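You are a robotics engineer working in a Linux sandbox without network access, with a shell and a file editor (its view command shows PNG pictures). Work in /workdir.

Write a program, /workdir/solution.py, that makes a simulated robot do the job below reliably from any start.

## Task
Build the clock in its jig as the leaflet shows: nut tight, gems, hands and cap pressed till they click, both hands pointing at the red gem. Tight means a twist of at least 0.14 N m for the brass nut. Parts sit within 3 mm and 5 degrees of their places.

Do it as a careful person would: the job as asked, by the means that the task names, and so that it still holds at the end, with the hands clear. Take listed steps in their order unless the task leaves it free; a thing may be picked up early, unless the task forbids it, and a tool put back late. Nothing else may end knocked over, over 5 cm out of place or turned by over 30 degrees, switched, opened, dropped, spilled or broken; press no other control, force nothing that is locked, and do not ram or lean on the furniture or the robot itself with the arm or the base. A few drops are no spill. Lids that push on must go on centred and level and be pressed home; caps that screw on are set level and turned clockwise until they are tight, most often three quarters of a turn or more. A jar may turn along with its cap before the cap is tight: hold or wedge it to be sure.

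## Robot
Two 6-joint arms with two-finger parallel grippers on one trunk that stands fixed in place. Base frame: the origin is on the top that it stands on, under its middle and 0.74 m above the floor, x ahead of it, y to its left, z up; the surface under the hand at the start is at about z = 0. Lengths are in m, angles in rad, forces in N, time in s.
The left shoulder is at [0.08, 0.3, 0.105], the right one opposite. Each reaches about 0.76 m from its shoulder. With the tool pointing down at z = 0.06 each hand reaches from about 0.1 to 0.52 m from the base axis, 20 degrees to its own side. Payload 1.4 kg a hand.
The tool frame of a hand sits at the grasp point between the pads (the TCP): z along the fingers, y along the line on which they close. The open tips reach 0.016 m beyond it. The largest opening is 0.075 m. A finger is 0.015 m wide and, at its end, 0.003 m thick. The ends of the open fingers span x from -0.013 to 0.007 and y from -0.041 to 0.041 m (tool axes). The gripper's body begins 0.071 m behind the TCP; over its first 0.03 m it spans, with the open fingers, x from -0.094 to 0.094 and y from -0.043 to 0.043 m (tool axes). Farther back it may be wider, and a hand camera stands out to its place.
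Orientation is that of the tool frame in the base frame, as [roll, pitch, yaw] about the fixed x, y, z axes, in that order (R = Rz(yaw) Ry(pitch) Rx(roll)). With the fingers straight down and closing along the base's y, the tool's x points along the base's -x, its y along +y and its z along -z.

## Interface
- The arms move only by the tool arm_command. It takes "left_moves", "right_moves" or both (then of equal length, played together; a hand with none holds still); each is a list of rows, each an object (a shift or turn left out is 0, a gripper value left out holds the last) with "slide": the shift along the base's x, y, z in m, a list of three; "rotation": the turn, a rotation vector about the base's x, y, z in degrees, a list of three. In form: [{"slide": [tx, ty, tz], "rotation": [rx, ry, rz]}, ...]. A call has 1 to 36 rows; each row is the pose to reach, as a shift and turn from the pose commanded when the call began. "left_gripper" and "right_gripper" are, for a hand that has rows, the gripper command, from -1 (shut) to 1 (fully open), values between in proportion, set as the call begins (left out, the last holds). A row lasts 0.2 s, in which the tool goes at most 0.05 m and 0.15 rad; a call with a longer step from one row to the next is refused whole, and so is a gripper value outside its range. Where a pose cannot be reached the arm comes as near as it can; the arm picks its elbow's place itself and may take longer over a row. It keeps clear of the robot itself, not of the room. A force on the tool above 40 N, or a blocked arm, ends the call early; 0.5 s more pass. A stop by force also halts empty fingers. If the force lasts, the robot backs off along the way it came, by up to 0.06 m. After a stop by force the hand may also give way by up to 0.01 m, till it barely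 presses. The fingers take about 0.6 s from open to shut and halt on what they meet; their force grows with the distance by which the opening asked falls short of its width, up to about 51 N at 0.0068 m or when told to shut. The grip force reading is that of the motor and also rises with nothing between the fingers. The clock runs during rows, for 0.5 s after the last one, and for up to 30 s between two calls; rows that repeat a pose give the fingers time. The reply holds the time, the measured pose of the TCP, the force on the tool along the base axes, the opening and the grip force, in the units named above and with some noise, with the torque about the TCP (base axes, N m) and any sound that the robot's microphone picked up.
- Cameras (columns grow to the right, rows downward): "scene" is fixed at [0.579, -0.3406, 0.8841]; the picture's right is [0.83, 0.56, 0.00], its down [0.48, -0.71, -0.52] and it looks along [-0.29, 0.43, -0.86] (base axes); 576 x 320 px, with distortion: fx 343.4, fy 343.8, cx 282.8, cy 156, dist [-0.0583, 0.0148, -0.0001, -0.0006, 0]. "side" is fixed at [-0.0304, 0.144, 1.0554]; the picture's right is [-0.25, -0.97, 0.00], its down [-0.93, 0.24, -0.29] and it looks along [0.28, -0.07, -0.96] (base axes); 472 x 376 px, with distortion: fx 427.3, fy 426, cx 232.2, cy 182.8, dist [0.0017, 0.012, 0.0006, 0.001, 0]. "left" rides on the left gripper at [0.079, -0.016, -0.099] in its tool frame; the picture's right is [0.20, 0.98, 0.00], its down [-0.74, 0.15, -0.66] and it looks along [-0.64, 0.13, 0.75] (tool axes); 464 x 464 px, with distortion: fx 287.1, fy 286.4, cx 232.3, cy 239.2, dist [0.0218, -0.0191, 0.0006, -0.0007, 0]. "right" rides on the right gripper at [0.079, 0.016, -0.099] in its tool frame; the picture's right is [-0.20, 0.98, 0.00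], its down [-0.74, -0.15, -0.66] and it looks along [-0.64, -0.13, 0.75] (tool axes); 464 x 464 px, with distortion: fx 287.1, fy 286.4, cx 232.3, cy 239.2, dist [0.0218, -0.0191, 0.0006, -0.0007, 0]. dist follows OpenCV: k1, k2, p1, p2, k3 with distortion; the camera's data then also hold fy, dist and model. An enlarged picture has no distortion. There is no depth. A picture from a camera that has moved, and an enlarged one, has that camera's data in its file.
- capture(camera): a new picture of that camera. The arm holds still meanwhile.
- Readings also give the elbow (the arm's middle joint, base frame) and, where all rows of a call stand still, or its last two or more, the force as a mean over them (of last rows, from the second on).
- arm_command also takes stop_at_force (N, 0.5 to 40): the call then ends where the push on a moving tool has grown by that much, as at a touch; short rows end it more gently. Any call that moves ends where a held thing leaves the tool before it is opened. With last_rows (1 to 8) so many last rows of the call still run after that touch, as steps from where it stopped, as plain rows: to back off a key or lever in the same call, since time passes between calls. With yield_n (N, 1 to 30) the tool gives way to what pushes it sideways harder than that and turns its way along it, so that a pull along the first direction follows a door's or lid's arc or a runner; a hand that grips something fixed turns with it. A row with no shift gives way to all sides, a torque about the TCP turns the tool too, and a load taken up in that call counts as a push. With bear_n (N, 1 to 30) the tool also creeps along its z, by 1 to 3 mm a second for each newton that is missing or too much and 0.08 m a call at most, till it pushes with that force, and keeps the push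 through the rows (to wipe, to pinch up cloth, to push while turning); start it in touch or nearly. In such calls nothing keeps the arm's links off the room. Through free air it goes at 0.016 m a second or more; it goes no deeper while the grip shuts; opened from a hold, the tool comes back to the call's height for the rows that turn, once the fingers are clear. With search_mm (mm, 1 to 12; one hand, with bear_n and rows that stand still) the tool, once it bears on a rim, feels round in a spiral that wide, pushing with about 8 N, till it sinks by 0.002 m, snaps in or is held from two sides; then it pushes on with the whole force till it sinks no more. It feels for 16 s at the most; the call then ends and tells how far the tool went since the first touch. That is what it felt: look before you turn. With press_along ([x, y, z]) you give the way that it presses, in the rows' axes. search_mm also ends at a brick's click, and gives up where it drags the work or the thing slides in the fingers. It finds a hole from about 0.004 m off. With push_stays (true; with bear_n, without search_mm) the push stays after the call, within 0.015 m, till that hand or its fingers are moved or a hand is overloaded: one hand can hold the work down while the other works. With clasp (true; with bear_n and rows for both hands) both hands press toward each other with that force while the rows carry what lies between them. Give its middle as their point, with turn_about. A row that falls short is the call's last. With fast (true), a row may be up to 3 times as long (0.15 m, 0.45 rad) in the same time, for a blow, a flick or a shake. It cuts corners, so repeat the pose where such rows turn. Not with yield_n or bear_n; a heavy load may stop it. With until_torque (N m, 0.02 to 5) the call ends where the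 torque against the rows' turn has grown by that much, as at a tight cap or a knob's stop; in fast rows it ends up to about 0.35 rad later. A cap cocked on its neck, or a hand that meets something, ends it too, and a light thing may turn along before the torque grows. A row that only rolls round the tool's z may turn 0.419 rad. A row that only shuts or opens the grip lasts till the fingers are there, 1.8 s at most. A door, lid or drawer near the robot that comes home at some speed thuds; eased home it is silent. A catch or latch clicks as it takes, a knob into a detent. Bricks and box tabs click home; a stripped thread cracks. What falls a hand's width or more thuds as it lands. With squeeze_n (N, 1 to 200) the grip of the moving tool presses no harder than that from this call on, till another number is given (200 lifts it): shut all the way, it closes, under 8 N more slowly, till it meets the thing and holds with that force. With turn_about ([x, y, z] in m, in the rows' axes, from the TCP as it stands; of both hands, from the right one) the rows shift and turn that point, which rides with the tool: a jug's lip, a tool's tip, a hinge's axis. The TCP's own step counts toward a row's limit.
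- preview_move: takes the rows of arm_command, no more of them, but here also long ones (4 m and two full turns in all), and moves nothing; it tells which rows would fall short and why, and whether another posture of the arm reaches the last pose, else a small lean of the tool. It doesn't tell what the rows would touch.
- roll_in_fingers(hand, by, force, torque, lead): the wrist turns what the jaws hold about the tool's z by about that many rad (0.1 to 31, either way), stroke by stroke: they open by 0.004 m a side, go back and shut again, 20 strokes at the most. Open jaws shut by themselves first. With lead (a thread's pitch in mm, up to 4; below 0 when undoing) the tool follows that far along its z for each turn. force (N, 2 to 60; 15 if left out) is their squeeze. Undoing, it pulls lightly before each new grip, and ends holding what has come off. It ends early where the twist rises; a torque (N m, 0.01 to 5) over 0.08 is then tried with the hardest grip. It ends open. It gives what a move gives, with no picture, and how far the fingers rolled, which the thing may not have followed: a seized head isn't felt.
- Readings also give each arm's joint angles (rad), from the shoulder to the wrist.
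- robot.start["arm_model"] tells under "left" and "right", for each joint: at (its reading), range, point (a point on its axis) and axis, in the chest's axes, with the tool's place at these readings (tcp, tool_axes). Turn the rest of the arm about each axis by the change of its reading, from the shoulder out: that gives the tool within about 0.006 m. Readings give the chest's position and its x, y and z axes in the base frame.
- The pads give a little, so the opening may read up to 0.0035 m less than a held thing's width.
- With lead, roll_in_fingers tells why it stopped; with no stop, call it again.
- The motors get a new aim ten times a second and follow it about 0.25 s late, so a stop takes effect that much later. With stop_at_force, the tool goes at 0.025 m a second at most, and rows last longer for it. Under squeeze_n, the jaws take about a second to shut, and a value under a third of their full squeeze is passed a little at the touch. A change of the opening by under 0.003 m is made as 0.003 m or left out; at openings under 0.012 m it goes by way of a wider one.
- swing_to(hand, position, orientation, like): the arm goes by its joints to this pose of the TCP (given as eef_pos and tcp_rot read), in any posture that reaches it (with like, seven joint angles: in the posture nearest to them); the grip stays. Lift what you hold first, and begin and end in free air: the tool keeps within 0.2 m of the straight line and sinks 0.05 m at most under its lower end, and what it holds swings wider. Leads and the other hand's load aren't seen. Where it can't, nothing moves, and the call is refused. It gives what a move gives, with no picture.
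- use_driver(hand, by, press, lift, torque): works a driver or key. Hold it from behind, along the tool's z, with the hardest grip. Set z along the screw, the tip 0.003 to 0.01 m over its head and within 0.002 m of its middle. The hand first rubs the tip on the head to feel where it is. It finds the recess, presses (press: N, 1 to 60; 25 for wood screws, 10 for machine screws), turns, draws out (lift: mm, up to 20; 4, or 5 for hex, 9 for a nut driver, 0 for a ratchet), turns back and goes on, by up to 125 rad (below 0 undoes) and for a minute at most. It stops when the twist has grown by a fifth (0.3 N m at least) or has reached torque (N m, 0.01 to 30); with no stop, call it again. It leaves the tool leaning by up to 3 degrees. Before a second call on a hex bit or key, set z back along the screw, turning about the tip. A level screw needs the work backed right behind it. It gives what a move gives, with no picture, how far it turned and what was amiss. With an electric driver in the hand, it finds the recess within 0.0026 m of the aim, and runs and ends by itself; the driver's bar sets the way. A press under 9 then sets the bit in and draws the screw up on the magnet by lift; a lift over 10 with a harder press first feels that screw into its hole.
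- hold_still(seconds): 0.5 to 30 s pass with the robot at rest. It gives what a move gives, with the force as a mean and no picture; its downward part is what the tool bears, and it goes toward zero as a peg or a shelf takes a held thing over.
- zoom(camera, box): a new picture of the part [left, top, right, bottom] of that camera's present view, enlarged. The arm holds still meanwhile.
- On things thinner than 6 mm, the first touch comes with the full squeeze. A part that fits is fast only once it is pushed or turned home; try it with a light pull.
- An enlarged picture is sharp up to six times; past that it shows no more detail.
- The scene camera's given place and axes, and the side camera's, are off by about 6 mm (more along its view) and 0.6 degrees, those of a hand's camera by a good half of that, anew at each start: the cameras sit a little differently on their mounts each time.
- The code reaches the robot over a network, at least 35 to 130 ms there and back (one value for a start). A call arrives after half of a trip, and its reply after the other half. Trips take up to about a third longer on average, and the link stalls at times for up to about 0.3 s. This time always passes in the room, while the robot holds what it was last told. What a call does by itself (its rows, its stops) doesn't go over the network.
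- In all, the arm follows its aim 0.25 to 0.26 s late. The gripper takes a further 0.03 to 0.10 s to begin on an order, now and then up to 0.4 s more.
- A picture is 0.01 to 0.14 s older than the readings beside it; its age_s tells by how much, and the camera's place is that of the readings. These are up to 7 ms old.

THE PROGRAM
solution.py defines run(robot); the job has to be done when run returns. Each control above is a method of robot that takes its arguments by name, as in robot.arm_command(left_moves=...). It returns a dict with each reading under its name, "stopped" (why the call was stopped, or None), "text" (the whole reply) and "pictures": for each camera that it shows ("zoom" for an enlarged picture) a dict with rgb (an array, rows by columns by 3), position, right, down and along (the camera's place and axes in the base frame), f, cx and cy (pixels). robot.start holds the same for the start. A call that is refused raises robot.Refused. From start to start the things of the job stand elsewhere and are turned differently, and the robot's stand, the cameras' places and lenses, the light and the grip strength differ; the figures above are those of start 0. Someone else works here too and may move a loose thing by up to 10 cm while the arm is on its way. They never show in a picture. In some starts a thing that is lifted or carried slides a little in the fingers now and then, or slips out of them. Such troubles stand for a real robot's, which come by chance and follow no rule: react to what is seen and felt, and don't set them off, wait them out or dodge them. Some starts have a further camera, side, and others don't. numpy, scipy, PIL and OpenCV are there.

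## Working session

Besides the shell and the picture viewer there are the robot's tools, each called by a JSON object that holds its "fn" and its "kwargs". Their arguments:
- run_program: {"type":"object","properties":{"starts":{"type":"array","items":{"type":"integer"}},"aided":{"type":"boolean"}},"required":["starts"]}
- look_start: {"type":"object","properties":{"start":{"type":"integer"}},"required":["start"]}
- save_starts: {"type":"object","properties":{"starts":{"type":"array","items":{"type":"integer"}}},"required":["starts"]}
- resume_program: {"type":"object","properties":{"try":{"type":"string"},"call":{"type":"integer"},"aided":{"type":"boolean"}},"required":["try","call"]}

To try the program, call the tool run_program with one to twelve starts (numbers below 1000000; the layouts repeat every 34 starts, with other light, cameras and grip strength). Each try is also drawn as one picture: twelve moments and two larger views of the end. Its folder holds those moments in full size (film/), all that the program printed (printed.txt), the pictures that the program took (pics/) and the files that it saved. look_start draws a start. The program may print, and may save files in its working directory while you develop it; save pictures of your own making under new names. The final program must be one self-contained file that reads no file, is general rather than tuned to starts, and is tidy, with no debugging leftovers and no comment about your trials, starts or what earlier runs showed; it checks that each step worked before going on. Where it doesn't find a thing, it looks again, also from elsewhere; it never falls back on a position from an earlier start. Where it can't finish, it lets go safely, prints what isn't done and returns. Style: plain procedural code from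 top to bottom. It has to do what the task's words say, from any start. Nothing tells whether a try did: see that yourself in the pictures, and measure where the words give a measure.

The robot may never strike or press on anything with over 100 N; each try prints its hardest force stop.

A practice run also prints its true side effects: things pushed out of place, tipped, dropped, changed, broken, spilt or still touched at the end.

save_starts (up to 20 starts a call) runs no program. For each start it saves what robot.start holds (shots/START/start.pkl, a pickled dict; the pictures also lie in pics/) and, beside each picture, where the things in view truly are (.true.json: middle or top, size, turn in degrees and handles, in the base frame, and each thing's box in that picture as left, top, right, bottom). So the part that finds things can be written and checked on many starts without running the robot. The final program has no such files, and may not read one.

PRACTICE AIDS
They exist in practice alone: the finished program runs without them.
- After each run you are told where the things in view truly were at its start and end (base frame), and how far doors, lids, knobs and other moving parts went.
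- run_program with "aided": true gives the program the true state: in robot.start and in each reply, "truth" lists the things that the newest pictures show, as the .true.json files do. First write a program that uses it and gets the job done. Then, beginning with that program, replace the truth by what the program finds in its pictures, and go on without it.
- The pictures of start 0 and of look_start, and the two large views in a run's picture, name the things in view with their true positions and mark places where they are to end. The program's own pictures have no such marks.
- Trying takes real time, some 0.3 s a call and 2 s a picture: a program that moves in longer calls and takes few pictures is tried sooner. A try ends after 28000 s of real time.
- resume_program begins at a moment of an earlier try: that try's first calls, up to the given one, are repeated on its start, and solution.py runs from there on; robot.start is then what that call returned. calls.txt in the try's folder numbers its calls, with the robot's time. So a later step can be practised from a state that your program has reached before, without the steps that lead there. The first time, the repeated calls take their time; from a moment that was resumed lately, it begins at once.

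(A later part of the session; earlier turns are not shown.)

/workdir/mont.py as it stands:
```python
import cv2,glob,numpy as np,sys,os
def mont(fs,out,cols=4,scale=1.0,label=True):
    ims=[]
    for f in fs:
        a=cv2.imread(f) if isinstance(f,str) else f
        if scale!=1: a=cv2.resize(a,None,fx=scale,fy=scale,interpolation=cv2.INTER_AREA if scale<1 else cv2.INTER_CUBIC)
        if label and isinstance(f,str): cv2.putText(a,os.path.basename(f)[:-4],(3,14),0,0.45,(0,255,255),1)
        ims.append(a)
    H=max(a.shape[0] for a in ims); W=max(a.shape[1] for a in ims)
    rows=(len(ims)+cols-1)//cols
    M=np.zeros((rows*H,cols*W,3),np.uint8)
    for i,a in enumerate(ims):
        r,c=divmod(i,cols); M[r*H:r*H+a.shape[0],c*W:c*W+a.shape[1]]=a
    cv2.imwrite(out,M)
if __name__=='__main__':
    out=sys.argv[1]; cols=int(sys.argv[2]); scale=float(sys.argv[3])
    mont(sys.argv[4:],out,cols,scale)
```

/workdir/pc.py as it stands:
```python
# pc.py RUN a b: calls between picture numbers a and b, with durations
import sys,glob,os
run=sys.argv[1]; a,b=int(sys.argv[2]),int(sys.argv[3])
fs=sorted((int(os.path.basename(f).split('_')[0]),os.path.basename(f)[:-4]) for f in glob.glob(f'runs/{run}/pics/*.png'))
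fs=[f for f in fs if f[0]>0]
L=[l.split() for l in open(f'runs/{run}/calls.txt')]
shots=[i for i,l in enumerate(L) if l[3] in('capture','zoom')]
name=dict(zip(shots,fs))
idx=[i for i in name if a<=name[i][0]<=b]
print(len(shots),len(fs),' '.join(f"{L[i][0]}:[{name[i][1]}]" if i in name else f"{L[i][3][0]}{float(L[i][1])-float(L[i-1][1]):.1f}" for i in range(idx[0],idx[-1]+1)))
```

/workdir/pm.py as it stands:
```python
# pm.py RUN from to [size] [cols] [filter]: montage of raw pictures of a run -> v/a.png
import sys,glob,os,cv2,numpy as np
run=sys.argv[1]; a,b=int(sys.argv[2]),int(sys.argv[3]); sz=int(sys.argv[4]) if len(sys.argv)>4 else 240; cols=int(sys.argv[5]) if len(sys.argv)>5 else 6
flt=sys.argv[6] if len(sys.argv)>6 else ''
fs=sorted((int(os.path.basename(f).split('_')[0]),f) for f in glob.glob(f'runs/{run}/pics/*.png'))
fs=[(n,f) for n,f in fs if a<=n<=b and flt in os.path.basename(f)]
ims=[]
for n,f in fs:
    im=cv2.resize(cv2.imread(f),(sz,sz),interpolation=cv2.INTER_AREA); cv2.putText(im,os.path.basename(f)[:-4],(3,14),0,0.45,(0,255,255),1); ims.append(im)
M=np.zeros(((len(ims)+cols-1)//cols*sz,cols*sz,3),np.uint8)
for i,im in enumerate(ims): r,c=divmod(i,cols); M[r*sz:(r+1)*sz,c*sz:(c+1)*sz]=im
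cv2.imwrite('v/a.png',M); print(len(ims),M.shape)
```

View /workdir/v/a.png

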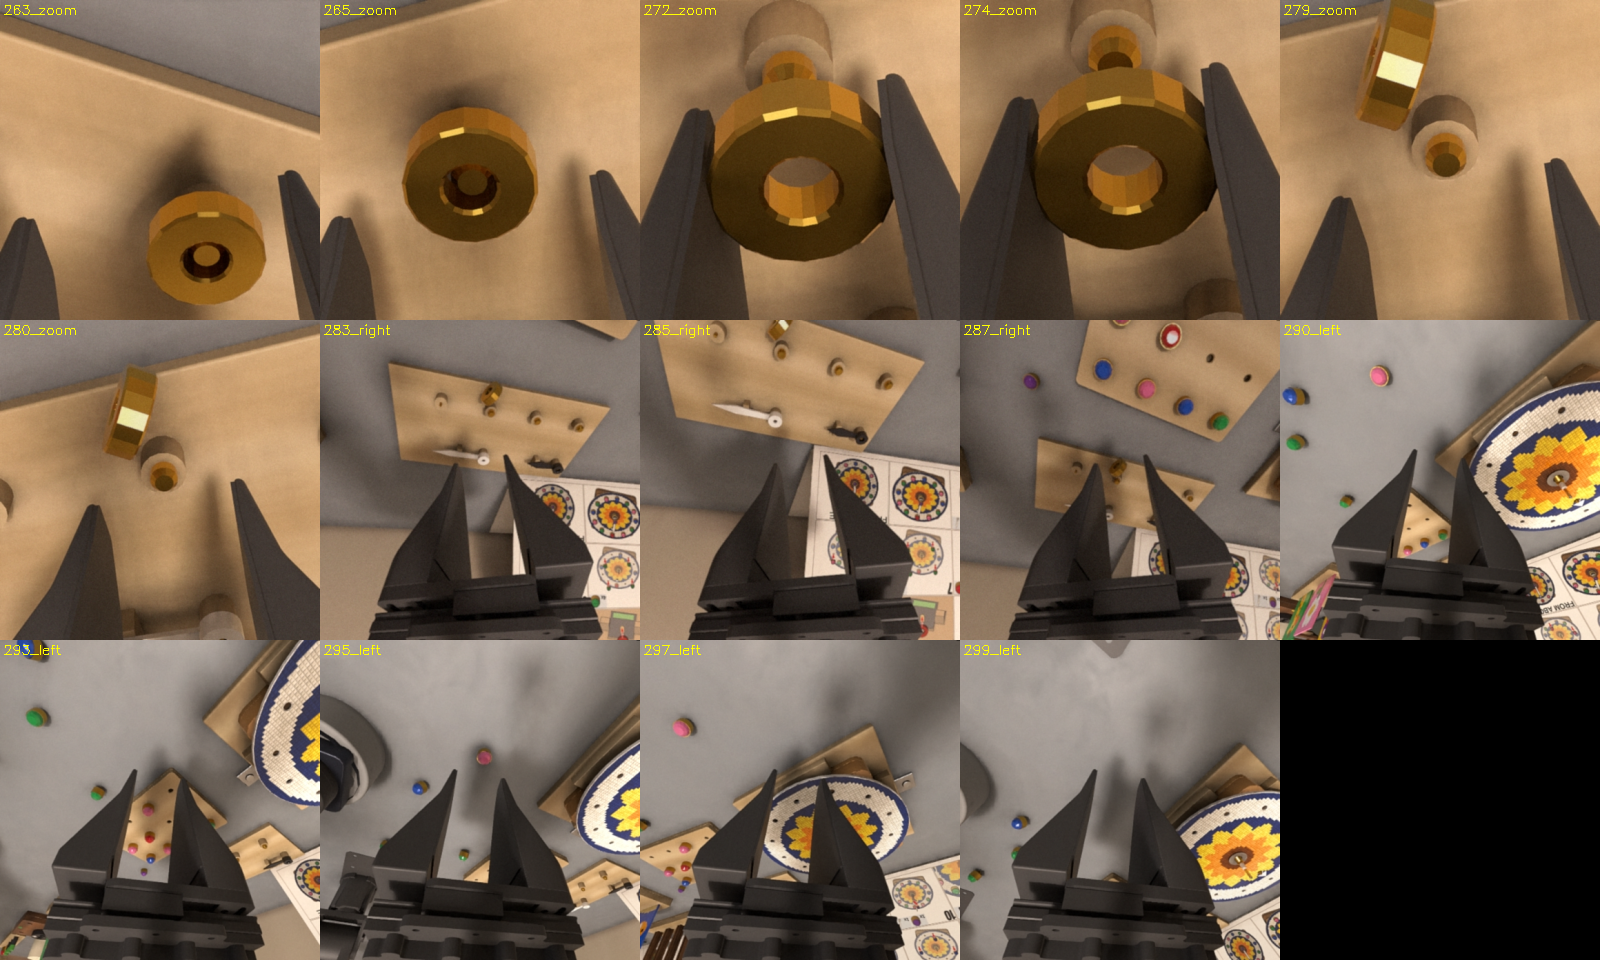

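```bash
cd /workdir; python3 pm.py 046_start160 8 118 200 8; python3 pc.py 046_start160 8 118 | sed 's/ a[0-9.]*//g' | cut -c1-900
```

```text
32 (800, 1600, 3)
826 826 8:[009_right] 12:[015_left] 14:[017_left] 16:[020_left] 18:[022_left] 20:[025_left] 22:[028_left] 24:[031_left] 26:[034_left] 28:[036_left] 30:[039_left] 35:[046_right] 37:[049_right] 39:[052_right] 41:[054_right] 43:[057_right] p0.4 p0.1 p0.0 50:[066_zoom] p1.1 57:[074_zoom] 60:[078_left] 61:[079_zoom] 63:[081_left] 64:[082_zoom] 70:[089_left] 71:[090_zoom] 74:[094_zoom] 83:[104_left] 85:[106_left] 86:[107_zoom] 88:[109_left] 89:[110_zoom] 91:[112_left] 92:[113_zoom]
```

View /workdir/v/a.png

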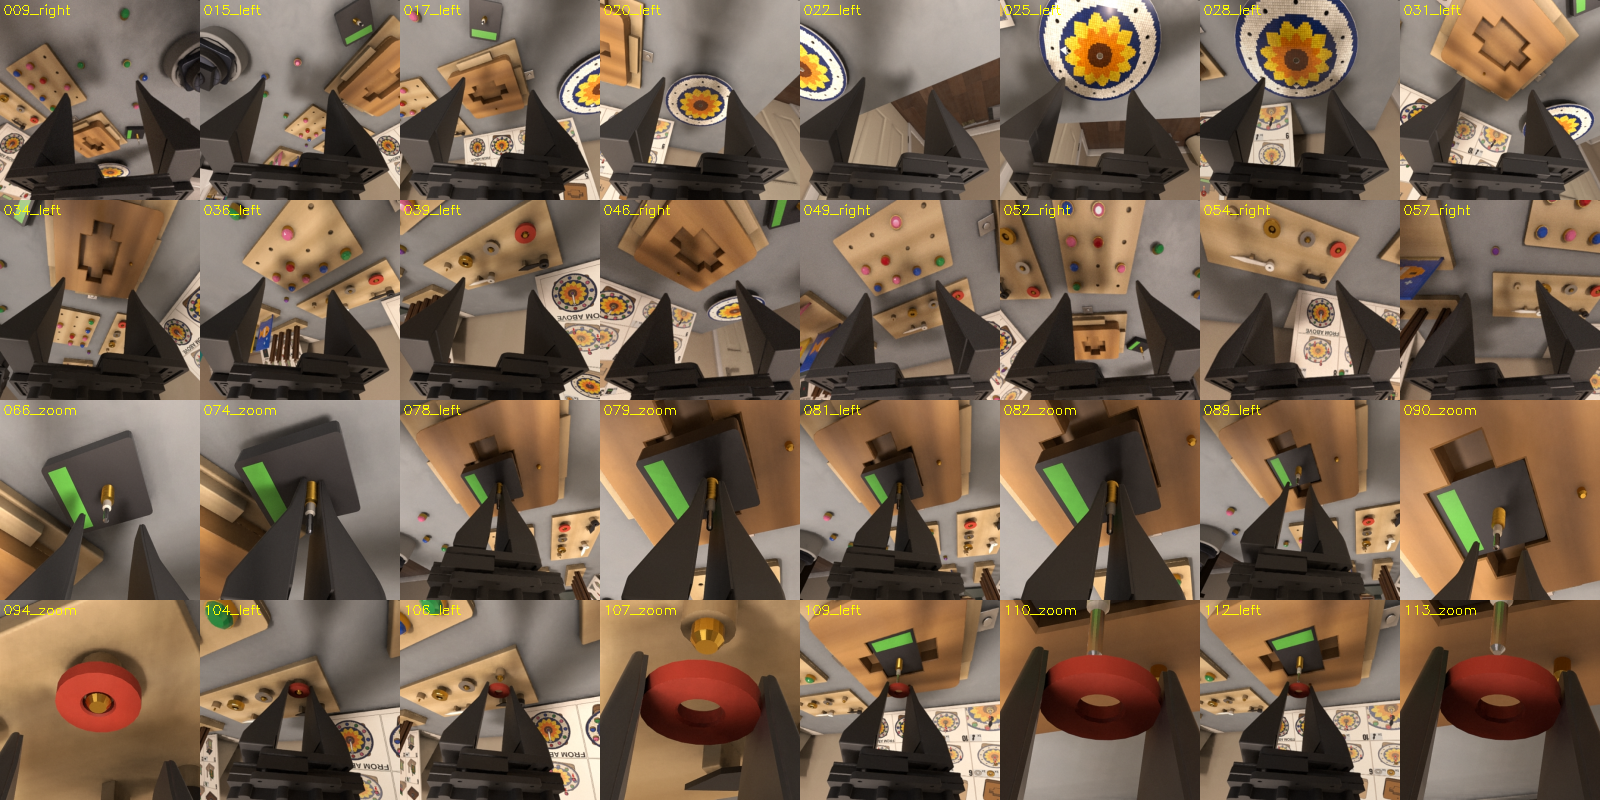

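```bash
cd /workdir; cat src/35_table.py src/40_survey.py
```

```text
# ---------------------------------------------------------------- what lies on the table, as a map of heights

MAP_CORNER, MAP_CELLS = np.array([-0.2, -0.9]), (1100, 1800)
POSTS = [(-32, 81), (-32, 31), (-32, -19), (-32, -69), (28, 86), (28, -14)]
ROBOT_FEET = [lathe(None, (52, 0), (52, 30)), lathe(None, (35, 0), (35, 400)), prism(None, oblong(-190, -15, -90, 90), 0, 400),
              *[piece for y in (300, -300) for piece in (prism(None, oblong(20, 100, y - 102, y + 102), 0, 5), lathe(None, (48, 0), (48, 400), at=(60, y)))]]
# What stands with a thing without being part of its shape. The leaflet leans behind the jig, the lantern kit stands to its right.
AROUND = {
    "base": [prism(None, oblong(-12, 12, -117, 117), 0, 3), *[lathe(None, (5, 3), (5, 6), at=(0, y)) for y in (-107, 107)],
             *[prism(None, oblong(195 + 0.3 * z, 400, -190, 290), 0, z + 10) for z in range(0, 300, 10)],
             *[prism(None, oblong(near, 400, -900, side), 0, top) for near, side, top in ((-80, -437, 18), (-70, -451, 135), (110, -451, 175))]],
    "board": [lathe(None, (6, 8), (6, 18), at=at) for at in POSTS],
}

things = []


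def all_of(kind):
    return [thing for thing in things if thing.kind == kind]


def loose(*kinds):
    return [thing for thing in things if thing.kind in kinds and not thing.fixed]


def all_but(thing):
    return [rest for rest in things if rest is not thing]


def the(kind):
    if not all_of(kind):
        raise Trouble(f"the {kind} was not found")
    return all_of(kind)[0]


def note(kind, T):
    things.append(Record(kind=kind, T=T, fixed=False, laid=0))
    return things[-1]


def forget(thing):
    things[:] = all_but(thing)


def cells(points):
    return np.clip(np.round((np.asarray(points)[..., :2] - MAP_CORNER) / MM), 0, np.array(MAP_CELLS) - 1).astype(np.int32)


def height_map(among, widen=0.0):
    """The greatest height over each square mm, with every outline widened."""
    bodies = [piece.points for piece in ROBOT_FEET] + [
        placed(thing.T, piece.points) for thing in among for piece in SHAPES[thing.kind] + AROUND.get(thing.kind, []) if piece.planes is not None]
    heights = np.zeros(MAP_CELLS, np.float32)
    for points in sorted(bodies, key=lambda points: points[:, 2].max()):
        outline = cv2.convexHull(cells(points)[:, ::-1].copy())
        cv2.fillConvexPoly(heights, outline, points[:, 2].max())
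        if widen:
            cv2.polylines(heights, [outline], True, points[:, 2].max(), int(2 * widen / MM))
    return heights


def height_at(heights, points):
    at = cells(points)
    return heights[at[..., 0], at[..., 1]]


def hidden(heights, eye, points):
    """Which of the points have something in front of them."""
    lines = points + np.arange(0.008, 0.13, 0.004)[:, None, None] * unit(eye - points)
    return np.any(lines[..., 2] < height_at(heights, lines), axis=0)


# ---------------------------------------------------------------- finding the large things

# Colour by which it is first spotted, height of that colour, height of its foot, turns to try in degrees, least quality of a fit.
LARGE = {
    "dial": ("yellow", 0.034, PEDESTAL_TOP, range(0, 30, 6), 0.3),
    "base": ("oak", BASE_TOP, 0.0, range(-18, 19, 6), 0.4),
    "tray": ("pine", TRAY_TOP, 0.0, range(-90, 90, 9), 0.5),
    "board": ("pine", BOARD_TOP, 0.0, range(-45, 46, 6), 0.5),
}
ROUGH, LEVEL = [6 * DEG] * 3 + [0.03] * 3, [1 * DEG, 1 * DEG, 6 * DEG, 0.01, 0.01, 4 * MM]


def learn_colour_cast(views):
    """Takes the grey of the table as white."""
    pixels = np.concatenate([view.raw[:len(view.raw) // 3:3, ::3].reshape(-1, 3) for view in views])
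    pixels = pixels[pixels.max(1) > np.percentile(pixels.max(1), 30)] + 1
    grey = np.median(pixels[np.ptp(pixels, axis=1) < 0.25 * pixels.max(1)], axis=0)
    for _ in range(2):
        grey = np.median(pixels[np.ptp(np.log(pixels / grey), axis=1) < 0.1], axis=0)
    table_colour[views[0].camera] = grey.astype(np.float32)


def patches(view, colour, z, least, most, sureness=0.6):
    """The middles of the patches of this colour that show between least and most square mm if they lie at height z."""
    mask = (likeness(view.rgb, colour, (25, 25)) > sureness) * open_pixels(view)
    _, _, stats, middles = cv2.connectedComponentsWithStats(mask)
    keep = np.nonzero(stats[1:, 4] > 3)[0] + 1
    points = on_plane(view, middles[keep], z) if len(keep) else []
    return [p for p, count in zip(points, stats[keep, 4]) if least < count * (pixel_size(view, p) / MM) ** 2 < most
            and -0.03 < p[0] < 0.6 and np.linalg.norm(p - view.eye) < 0.65]


def share_in_sight(view, shape, T):
    return np.mean(in_sight(view, outline_of(view, shape, T, 100)[0]))


def twelve_o_clock(view, T):
    """The dial's pose with x toward its white triangle, or None where that doesn't show."""
    turns = [T @ level((0, 0, 0), hour * np.pi / 6) for hour in range(12)]
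    spots = np.array([placed(t, [[56 * MM, 0, 4 * MM]])[0] for t in turns])
    white = sample(view, project(view, spots)[None])[0].min(1) * in_sight(view, spots)
    best, second = np.argsort(-white)[:2]
    return turns[best] if white[best] > max(0.7, 1.7 * white[second]) else None


def fit_large(view, kind, starts, slack, reach):
    found = max((fit([view], SHAPES[kind], T, slack, reach) for T in starts), key=lambda f: f.quality)
    return found if found.quality > LARGE[kind][4] and share_in_sight(view, SHAPES[kind], found.T) > 0.55 else None


def refind(view, kind, T, slack, reach):
    """Looks for the thing within reach of T."""
    if (T[:3, 3] - view.eye) @ view.T[:3, 2] < 0.05 or share_in_sight(view, SHAPES[kind], T) < 0.45:
        return None
    if reach < 10 * MM:
        return fit_large(view, kind, [T], slack, reach)
    starts = [T @ level([0, 0, z * slack[5]], a * DEG) for z in (-0.7, 0, 0.7) for a in (-7, 0, 7)]
    ranked = match(view, SHAPES[kind], starts, grid([reach, reach, 0], reach / 6), reach / 6)
    return fit_large(view, kind, [T for _, T in ranked[:3]], slack, reach / 2.5)


def spot_large(view, kind, slack, taken):
    """Looks for the thing anywhere in the view where the map of heights is not taken."""
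    colour, top, foot, turns, _ = LARGE[kind]
    results = []
    for seed in patches(view, colour, top, 900, 50000):
        if height_at(taken, seed) == 0:
            starts = [level([*seed[:2], foot], a * DEG) for a in turns]
            score, best = match(view, SHAPES[kind], starts, grid([0.07, 0.07, 0], 0.01), 0.01, 80)[0]
            results.append(score > 0.15 and height_at(taken, best[:3, 3]) == 0 and refind(view, kind, best, slack, 0.03))
    found = max(filter(None, results), key=lambda f: f.quality, default=None)
    if found and kind == "dial":
        T = twelve_o_clock(view, found.T)
        found = None if T is None else fit_large(view, kind, [T], slack, 2 * MM)
    return found


def flat_at(T, z):
    return level([*T[:2, 3], z], yaw_of(T))


def find_large(views, kind, slack):
    """Notes the thing where most of the views show it."""
    taken = height_map(things)
    sightings = [(view, found) for view in views if (found := spot_large(view, kind, slack, taken))]
    groups = [[(view, other) for view, other in sightings if np.linalg.norm((found.T - other.T)[:2, 3]) < 2 * slack[3]
               and abs(wrap(yaw_of(found.T) - yaw_of(other.T))) < 15 * DEG] for _, found in sightings]
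    if groups:
        group = max(groups, key=lambda group: sum(found.quality ** 3 for _, found in group))
        thing = note(kind, flat_at(max(group, key=lambda entry: entry[1].quality)[1].T, LARGE[kind][2]))
        for view, found in group:
            add_fix(view, thing, found)
        calibrate()


def take_bearings(views, reaches):
    """Calibrates the arms on the large things in these views."""
    for reach in reaches:
        fixes.clear()
        for view in map(refreshed, views):
            for thing in things:
                slack = [2 * DEG] * 3 + [0.01] * 3 if reach < 10 * MM else [4 * DEG] * 3 + [0.02] * 3
                found = thing.kind in LARGE and refind(view, thing.kind, thing.T, slack, reach)
                if found:
                    add_fix(view, thing, found)
        calibrate()
    for view in views:
        refreshed(view)
```

```bash
cd /workdir; python3 pm.py 046_start159 440 690 200 8 zoom
```

```text
39 (1000, 1600, 3)
```

View /workdir/v/a.png

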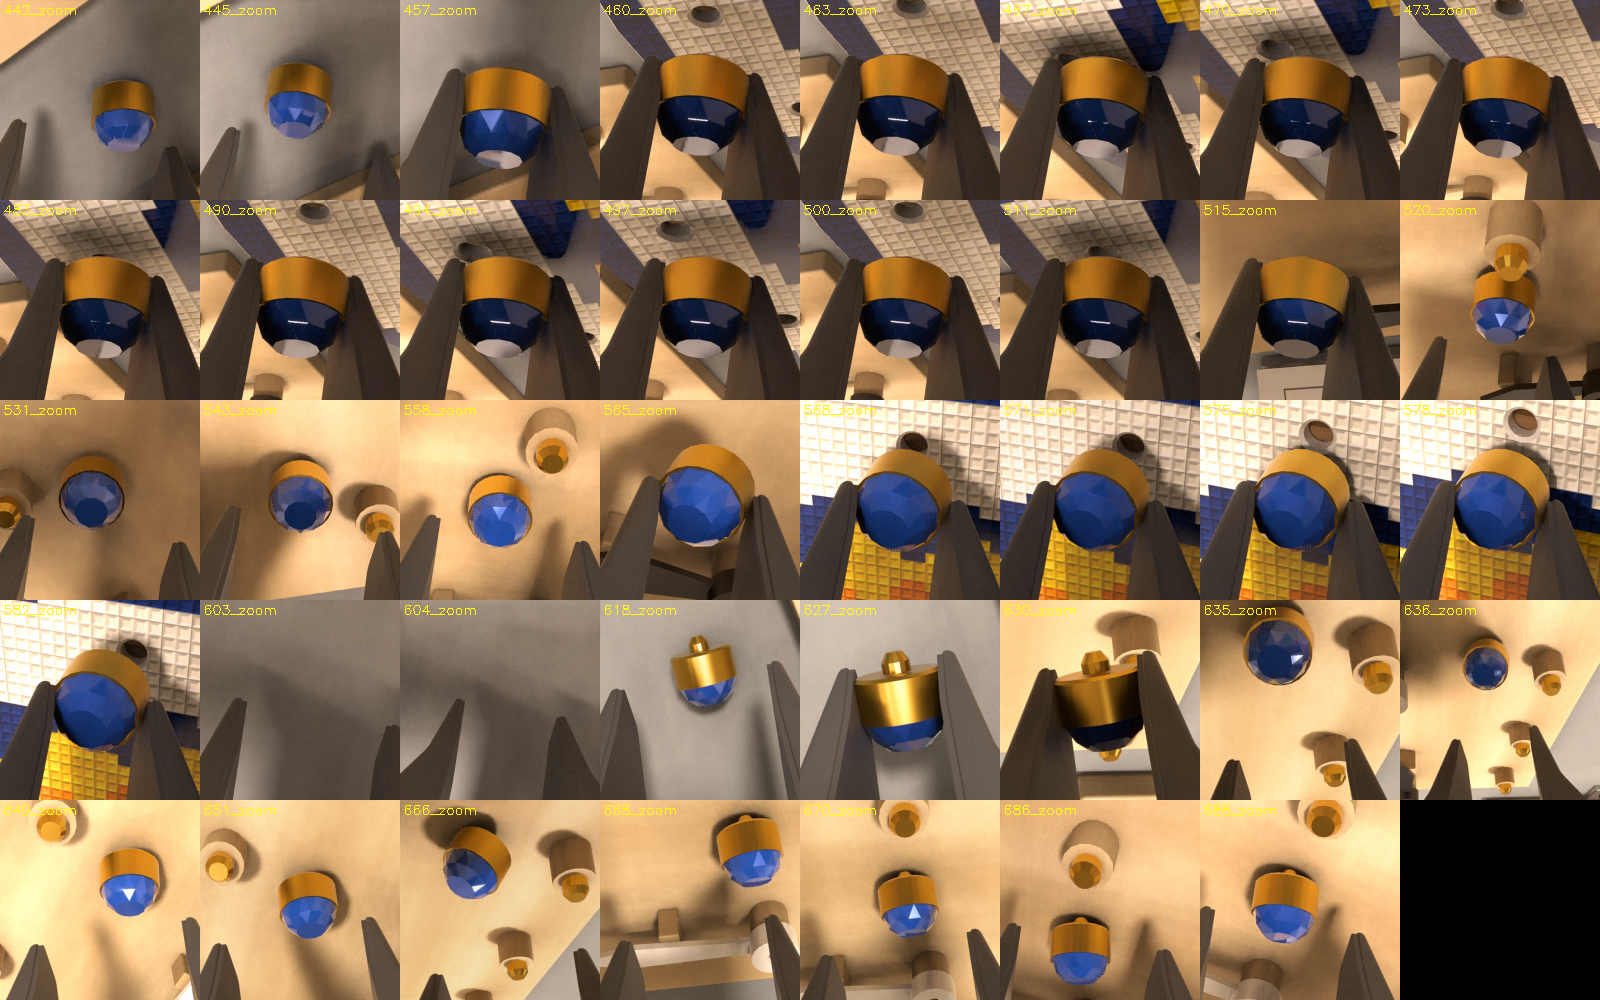

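```bash
cd /workdir; python3 pm.py 046_start159 1 116 200 8; python3 pc.py 046_start159 1 130 | sed 's/ a[0-9.]*//g' | cut -c1-900; cat vis.py | head -70
```

```text
31 (800, 1600, 3)
1076 1076 4:[005_right] 6:[007_right] 8:[010_right] 12:[016_left] 14:[018_left] 16:[021_left] 18:[023_left] 20:[026_left] 22:[029_left] 24:[032_left] 26:[035_left] 28:[037_left] 30:[040_left] 35:[047_right] 37:[050_right] 39:[053_right] 41:[055_right] 43:[058_right] 45:[061_right] 49:[067_left] 53:[073_right] 55:[075_right] 57:[078_right] 61:[083_left] 64:[087_right] 66:[090_right] 68:[092_right] 71:[096_left] 73:[098_left] 76:[102_right] 78:[104_right] p0.4 p0.1 p0.1 p0.1 p0.1 p0.1 90:[117_zoom] p1.1 97:[125_zoom] 99:[127_left] 100:[128_zoom]
# offline helpers: from vis import *
import glob,pickle,sys,time
exec(''.join(open(f).read() for f in sorted(glob.glob('/workdir/src/*.py'))))
from mont import mont
np.set_printoptions(precision=2,suppress=True,linewidth=170)
def begin(start):
    take_readings(start)
    for h in HANDS:
        if h in start['pictures']:
            mount_given[h]=inverse(read_pose[h])@camera_pose(start['pictures'][h]); f=view_of(h,start['pictures'][h]); lenses[h]=Record(K=f.K,dist=f.dist,size=np.array(f.rgb.shape[1::-1]))
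def draw(view,items,scale=1,crop=None,flip=True):
    im=cv2.resize(view.raw[:,:,::-1].astype(np.uint8),None,fx=scale,fy=scale,interpolation=cv2.INTER_CUBIC); allp=[]
    for shape,T in items:
        P,N,C=outline_of(view,shape,T,600); P=P[in_sight(view,P)]
        uv=(project(view,P)+.5)*scale-.5; allp.append(uv)
        for u in uv: cv2.circle(im,tuple(np.round(u*16).astype(int)),8,(0,255,0),-1,cv2.LINE_AA,4)
    if crop and allp and len(np.concatenate(allp)):
        a=np.concatenate(allp); c=(a.min(0)+a.max(0))/2; r=int(np.ptp(a,axis=0).max()/2*1.25+8)
        im=cv2.resize(cv2.getRectSubPix(im,(2*r,2*r),tuple(map(float,c))),(crop,crop),interpolation=cv2.INTER_AREA)
    return im[::-1,::-1].copy() if flip else im
def text(im,s):
    cv2.putText(im,str(s),(3,13),0,.45,(0,0,0),3); cv2.putText(im,str(s),(3,13),0,.45,(0,255,255),1); return im
NAME={}
def log(*a): pass
def dm(d): return 'r%s s%s'%(np.round(d[:3]/DEG,1).tolist(),np.round(d[3:]/MM,1).tolist())
def where(T): return '(%.1f %.1f %.1f y%.1f t%.1f)'%(*T[:3,3]/MM,yaw_of(T)/DEG,tilt_of(T)/DEG)
from replay import Replay
def state(run,n=None):
    """loads the last checkpoint at or before call n; returns the Replay"""
    R=Replay(run); begin(R.start); fs=sorted((int(f.split('_')[-1][:-4]),f) for f in glob.glob(R.dir+'/state_*.pkl'))
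    fs=[f for k,f in fs if n is None or k<=n]
    if fs:
        for k,v in pickle.load(open(fs[-1],'rb')).items():
            g=globals().get(k,{})
            if isinstance(g,list): g[:]=v
            else: g.update(v)
    return R
def view_at(R,n):
    for c in R.calls[max(n-12,0):n]:
        if isinstance(c[2],dict): take_readings(c[2])
    r=R.reply(n)
    return view_of(R.calls[n-1][1]['camera'],list(r['pictures'].values())[0])
def pictures_of(R): return [i+1 for i in sorted(R.pic)]
import json
def truth_list(s): return list({(t['name'],tuple(t['centre'])):t for f in glob.glob(f'/workdir/shots/{int(s)%34}/pics/*.true.json') for t in json.load(open(f))['things']}.values())
def truth(s): return {t['name']:t for t in truth_list(s)}
```

View /workdir/v/a.png

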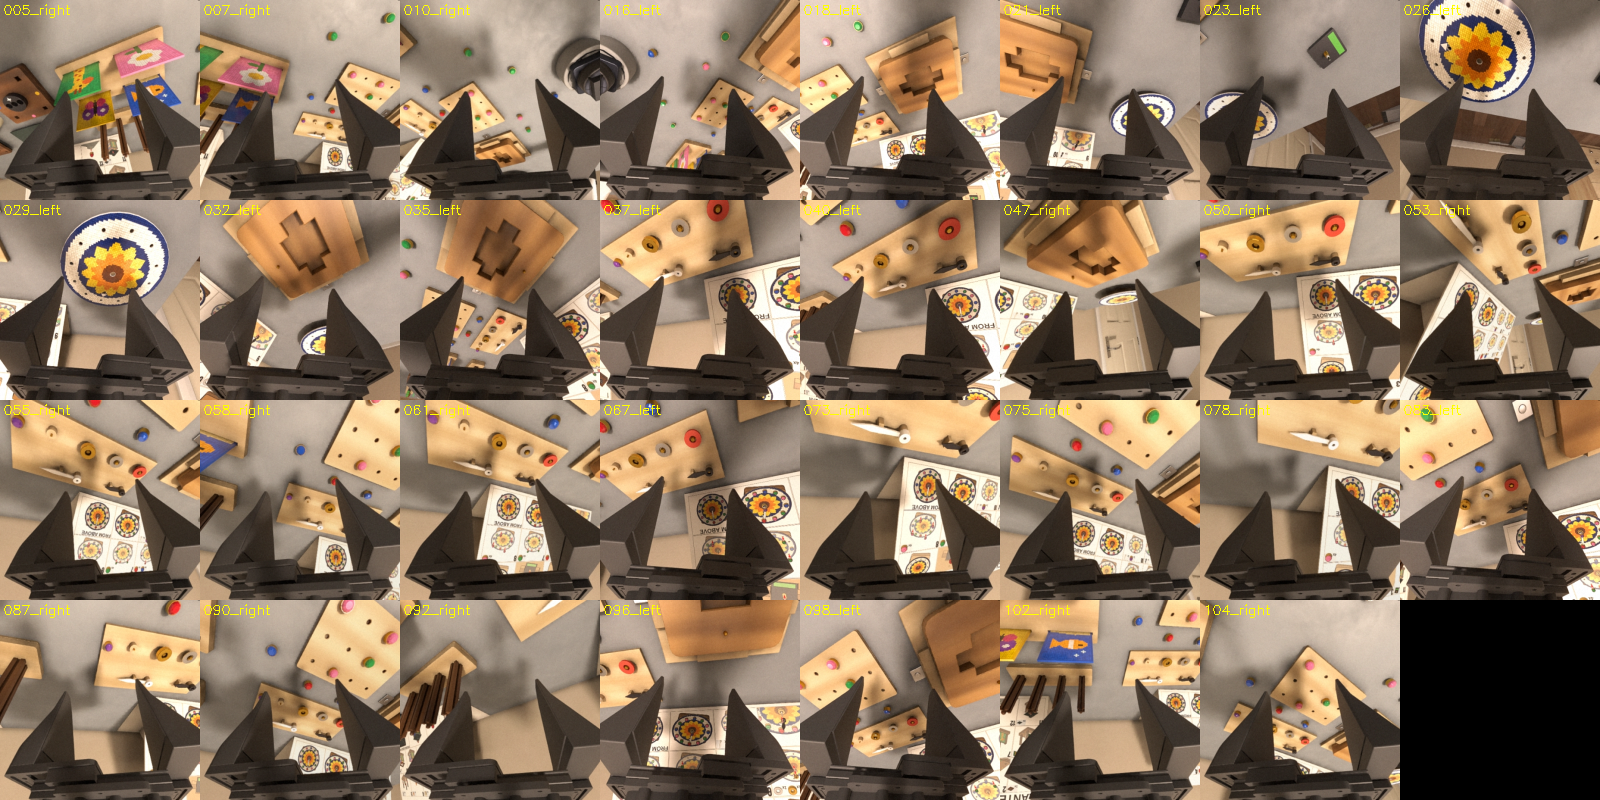

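```bash
cd /workdir; cat src/20_arm.py; sed -n 1,75p src/30_vision.py; cat replay.py
```

```text
# ---------------------------------------------------------------- the arms

ARM_BASE = {"left": np.array([0.06, 0.3, 0.0]), "right": np.array([0.06, -0.3, 0.0])}
SHOULDER_OUT, SHOULDER_UP = 0.02, 0.105
LINKS, FOREARM_RISE = np.array([0.2640, 0.2522, 0.0740]), 1.8110
WRIST_IN_TOOL = np.array([-0.044, 0.0, -0.1663])
FINGERS_DOWN = np.diag([-1.0, 1.0, -1.0])
JOINT_LOW = np.array([-2.5, -1.536, 0.035, -1.536, -1.536, -2.059])
JOINT_HIGH = np.array([2.5, 2.059, 3.054, 1.536, 1.536, 2.059])
FULL_GAP = 0.075

robot = None
reading = {}
read_pose = {}
arm_error = {hand: np.zeros(12) for hand in HANDS}  # of the six joints, then the turn and shift of the arm's foot
trim = {hand: 0.0 for hand in HANDS}  # how much higher the tool is than that says, where it stands now
opening = {hand: FULL_GAP for hand in HANDS}
sounds = []


def partner(hand):
    return HANDS[1 - HANDS.index(hand)]


def forward(q):
    """The tool's pose from the arm's foot. q: bearing, shoulder, elbow, wrist pitch, swing, roll."""
    rises = np.array([np.pi / 2 - q[1], FOREARM_RISE - q[1] - q[2], np.pi / 2 - q[1] - q[2] - q[3]])
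    out, up = SHOULDER_OUT + LINKS @ np.cos(rises), SHOULDER_UP + LINKS @ np.sin(rises)
    R = turn(UP * q[0]) @ turn([0, q[1] + q[2] + q[3] - np.pi, 0]) @ turn([q[4], 0, 0]) @ turn(UP * q[5]) @ FINGERS_DOWN
    return pose(R, [out * np.cos(q[0]), out * np.sin(q[0]), up] - R @ WRIST_IN_TOOL)


def backward(T):
    """The joint angles for a pose from the arm's foot, and the room left before the elbow is nearly straight."""
    upper, fore, link = LINKS
    wrist = placed(T, WRIST_IN_TOOL)
    bearing = np.arctan2(wrist[1], wrist[0])
    R = turn(-UP * bearing) @ T[:3, :3] @ FINGERS_DOWN
    pitch, swing, roll = np.arctan2(R[0, 2], R[2, 2]), -np.arcsin(np.clip(R[1, 2], -1, 1)), np.arctan2(R[1, 0], R[1, 1])
    out = np.hypot(wrist[0], wrist[1]) - SHOULDER_OUT + link * np.sin(pitch)
    up = wrist[2] - SHOULDER_UP + link * np.cos(pitch)
    span = np.hypot(out, up)
    at_shoulder = np.arccos(np.clip((upper ** 2 + span ** 2 - fore ** 2) / (2 * upper * span), -1, 1))
    at_wrist = np.arccos(np.clip((fore ** 2 + span ** 2 - upper ** 2) / (2 * fore * span), -1, 1))
    shoulder = np.pi / 2 - np.arctan2(up, out) - at_shoulder
    elbow = FOREARM_RISE - np.pi / 2 + at_shoulder + at_wrist
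    stretch = at_shoulder + at_wrist - 0.3 - 10 * max(span - upper - fore, 0)
    return np.array([bearing, shoulder, elbow, pitch + np.pi - shoulder - elbow, swing, roll]), stretch


def foot_of(hand, error):
    return nudged(pose(None, ARM_BASE[hand]), error[6:])


def pose_at(hand, q):
    """Where the tool truly is when the motors stand at q."""
    return shifted(foot_of(hand, arm_error[hand]) @ forward(q + arm_error[hand][:6]), trim[hand] * UP)


def joints_for(hand, T):
    """The motor angles that put the tool at T, and the room left to their limits (below 0: out of reach)."""
    q, stretch = backward(inverse(foot_of(hand, arm_error[hand])) @ shifted(T, -trim[hand] * UP))
    q -= arm_error[hand][:6]
    return q, min(np.min(q - JOINT_LOW), np.min(JOINT_HIGH - q), stretch)


def motor_angles(hand, read):
    return backward(shifted(read, -ARM_BASE[hand]))[0]


def as_read(hand, T):
    return shifted(forward(joints_for(hand, T)[0]), ARM_BASE[hand])


def take_readings(reply):
    reading.update({key: value for key, value in reply.items() if key.startswith(HANDS)})
    for hand in HANDS:
        if hand + "_eef_pos" in reply:
            read_pose[hand] = pose(Rotation.from_euler("xyz", reply[hand + "_tcp_rot"]).as_matrix(), reply[hand + "_eef_pos"])


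def tool(hand):
    return pose_at(hand, motor_angles(hand, read_pose[hand]))


def hand_turn(heading, lean=0.0, side=0.0):
    """Fingers down with the camera looking along heading, then leaned ahead and aside."""
    return turn(UP * heading) @ turn([side, 0, 0]) @ turn([0, -lean, 0]) @ FINGERS_DOWN


def call(control, **arguments):
    try:
        reply = getattr(robot, control)(**arguments)
    except robot.Refused as refusal:
        raise Trouble(f"{control} was refused: {refusal}")
    take_readings(reply)
    sounds.append(str(reply.get("heard")))
    return reply


def as_rows(steps):
    return [{"rotation": (np.asarray(s[:3]) / DEG).tolist(), "slide": np.asarray(s[3:], float).tolist()} for s in steps]


def command(hand, steps, gap=None, **options):
    """One arm_command. Each step is a turn and a shift from the present pose."""
    if gap is not None:
        opening[hand] = gap
        options[hand + "_gripper"] = float(np.clip(2 * gap / FULL_GAP - 1, -1, 1))
    reply = call("arm_command", **{hand + "_moves": as_rows(steps)}, **options)
    if reply["stopped"] and not options.keys() & {"bear_n", "until_torque", "stop_at_force"}:
        raise Trouble(reply["stopped"])
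    return reply


def between(A, B, stride, twist):
    """Poses on the straight way from A to B, A left out."""
    d = difference(B, A)
    count = int(np.ceil(max(np.linalg.norm(d[3:]) / stride, np.linalg.norm(d[:3]) / twist, 1)))
    return [nudged(A, d * (i + 1) / count) for i in range(count)]


def follow(hand, poses, stride=0.04, rest=2, **options):
    """Takes the tool through these true poses."""
    way = [read_pose[hand]]
    for T in poses:
        way += between(way[-1], as_read(hand, T), stride, 0.38 if options.get("fast") else 0.13)
    way += way[-1:] * rest
    for first in range(0, len(way) - 1, 36):
        reply = command(hand, [difference(T, way[first]) for T in way[first + 1:first + 37]], **options)
        if reply["stopped"]:
            break
    return reply




# ---------------------------------------------------------------- pictures

# Hue and its spread in degrees; saturation where it starts, is full, and ends; brightness from and to (the table's is 1).
COLOURS = {
    "red": (358, 18, 0.30, 0.60, 2, 0.15, 9), "pink": (345, 25, 0.12, 0.32, 0.8, 0.25, 9),
    "blue": (228, 32, 0.12, 0.42, 2, 0.12, 9), "green": (120, 52, 0.15, 0.42, 2, 0.1, 9),
    "purple": (295, 40, 0.12, 0.38, 2, 0.12, 9), "jewel": (230, 146, 0.12, 0.40, 2, 0.12, 9), "label": (108, 16, 0.30, 0.55, 2, 0.35, 9),
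    "rubber": (5, 11, 0.45, 0.70, 2, 0.3, 9), "brass": (40, 14, 0.22, 0.82, 2, 0.15, 9),
    "steel": (0, 999, -1, 0, 0.27, 0.3, 9), "black": (0, 999, -1, 0, 0.4, 0, 0.55), "white": (0, 999, -1, 0, 0.22, 0.85, 9),
    "pine": (35, 10, 0.18, 0.32, 0.55, 0.4, 9), "oak": (29, 8, 0.40, 0.56, 0.78, 0.25, 9),
    "navy": (228, 25, 0.15, 0.40, 2, 0.1, 1.3), "yellow": (56, 14, 0.22, 0.50, 2, 0.4, 9),
    "orange": (29, 13, 0.30, 0.58, 2, 0.6, 9), "brown": (20, 13, 0.30, 0.55, 2, 0.1, 1.0),
}

mount_given = {}
mount_error = {hand: np.zeros(6) for hand in HANDS}
table_colour = {}


def camera_pose(picture):
    axes = np.array([picture["right"], picture["down"], picture["along"]], float).T
    return pose(Rotation.from_matrix(axes).as_matrix(), picture["position"])


def mount(hand):
    return nudged(np.eye(4), mount_error[hand]) @ mount_given[hand]


def view_of(hand, picture):
    view = Record(camera=hand, raw=picture["rgb"].astype(np.float32), q=motor_angles(hand, read_pose[hand]),
                  K=np.array([[picture["f"], 0, picture["cx"]], [0, picture.get("fy", picture["f"]), picture["cy"]], [0, 0, 1]]),
                  dist=np.array(picture.get("dist", np.zeros(5)), float), gripper=gripper_shape(reading[hand + "_finger_gap"]))
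    return refreshed(view)


def refreshed(view):
    """Applies what is known by now of the arm, the camera's mount and its colour cast."""
    view.rgb = view.raw / table_colour.get(view.camera, np.float32(130))
    view.tool = pose_at(view.camera, view.q)
    view.T = view.tool @ mount(view.camera)
    view.eye = view.T[:3, 3]
    return view


def project(view, points):
    local = (np.asarray(points, float) - view.eye) @ view.T[:3, :3]
    flat = local[..., :2] / np.maximum(local[..., 2:], 1e-3)
    x, y = flat[..., 0], flat[..., 1]
    k1, k2, p1, p2 = view.dist[:4]
    r2 = np.minimum(x * x + y * y, 2.0)
    grow = 1 + k1 * r2 + k2 * r2 * r2
    bent = np.stack([x * grow + 2 * p1 * x * y + p2 * (r2 + 2 * x * x), y * grow + 2 * p2 * x * y + p1 * (r2 + 2 * y * y)], -1)
    return bent * view.K.diagonal()[:2] + view.K[:2, 2]


def on_plane(view, pixels, z):
    flat = cv2.undistortPoints(np.asarray(pixels, float).reshape(-1, 1, 2), view.K, view.dist).reshape(-1, 2)
    rays = np.c_[flat, np.ones(len(flat))] @ view.T[:3, :3].T
    return view.eye + rays * ((z - view.eye[2]) / np.minimum(rays[:, 2:], -1e-3))


def pixel_size(view, point):
    return max((point - view.eye) @ view.T[:3, 2], 0.02) / view.K[0, 0]


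def sample(view, pixels):
    pixels = pixels.astype(np.float32)
    return cv2.remap(view.rgb, pixels[..., 0], pixels[..., 1], cv2.INTER_LINEAR, borderMode=cv2.BORDER_REPLICATE)


def standing_out(tone, window):
    """From 0 to 1: how far each pixel rises over its surroundings in the window."""
    tone = tone.astype(np.float32)
# offline replay of a recorded try: from replay import *; R=Replay('009_start0'); G=R.load(); G['run'](R)
import pickle,glob,os,sys,cv2,numpy as np,re
np.set_printoptions(precision=2,suppress=True,linewidth=170)
class Ended(BaseException): pass
class Replay:
    class Refused(Exception): pass
    def __init__(s,run,stop=None):
        s.dir='/workdir/runs/'+run; f=open(s.dir+'/rec.pkl','rb'); s.start=pickle.load(f); s.calls=[]; s.stop=stop
        try:
            while 1: s.calls.append(pickle.load(f))
        except EOFError: pass
        pics=sorted((p for p in glob.glob(s.dir+'/pics/*.png') if not os.path.basename(p).startswith('000')),key=lambda p:int(os.path.basename(p).split('_')[0]))
        idx=[i for i,c in enumerate(s.calls) if isinstance(c[2],dict) and c[2]['pictures']]
        s.pic=dict(zip(idx[::-1],pics[::-1])); s.i=0
    def reply(s,n):
        r=s.calls[n-1][2]
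        if isinstance(r,str): raise s.Refused(r)
        return {**r,'pictures':{k:{**p,'rgb':cv2.imread(s.pic[n-1])[:,:,::-1].copy()} for k,p in r['pictures'].items()}}
    def __getattr__(s,name):
        def f(**a):
            if s.i>=len(s.calls) or s.i==s.stop: raise Ended('end')
            if s.calls[s.i][0]!=name: raise Ended(f'call {s.i+1}: {name} for {s.calls[s.i][0]}')
            s.i+=1; return s.reply(s.i)
        return f
def play(run,stop=None,source=None):
    """runs the recorded program (or source) up to call stop; returns its globals and the locals of the frames"""
    R=Replay(run,stop); os.makedirs('/tmp/rp',exist_ok=True); os.chdir('/tmp/rp'); G={'__name__':'sol'}
    src=source or R.dir+'/solution.py'; exec(compile(open(src).read(),src,'exec'),G); L={}
    try: G['run'](R)
    except Ended as e:
        print('ended:',e); tb=e.__traceback__
        while tb: L[tb.tb_frame.f_code.co_name]=dict(tb.tb_frame.f_locals); tb=tb.tb_next
    os.chdir('/workdir'); return R,G,L
```

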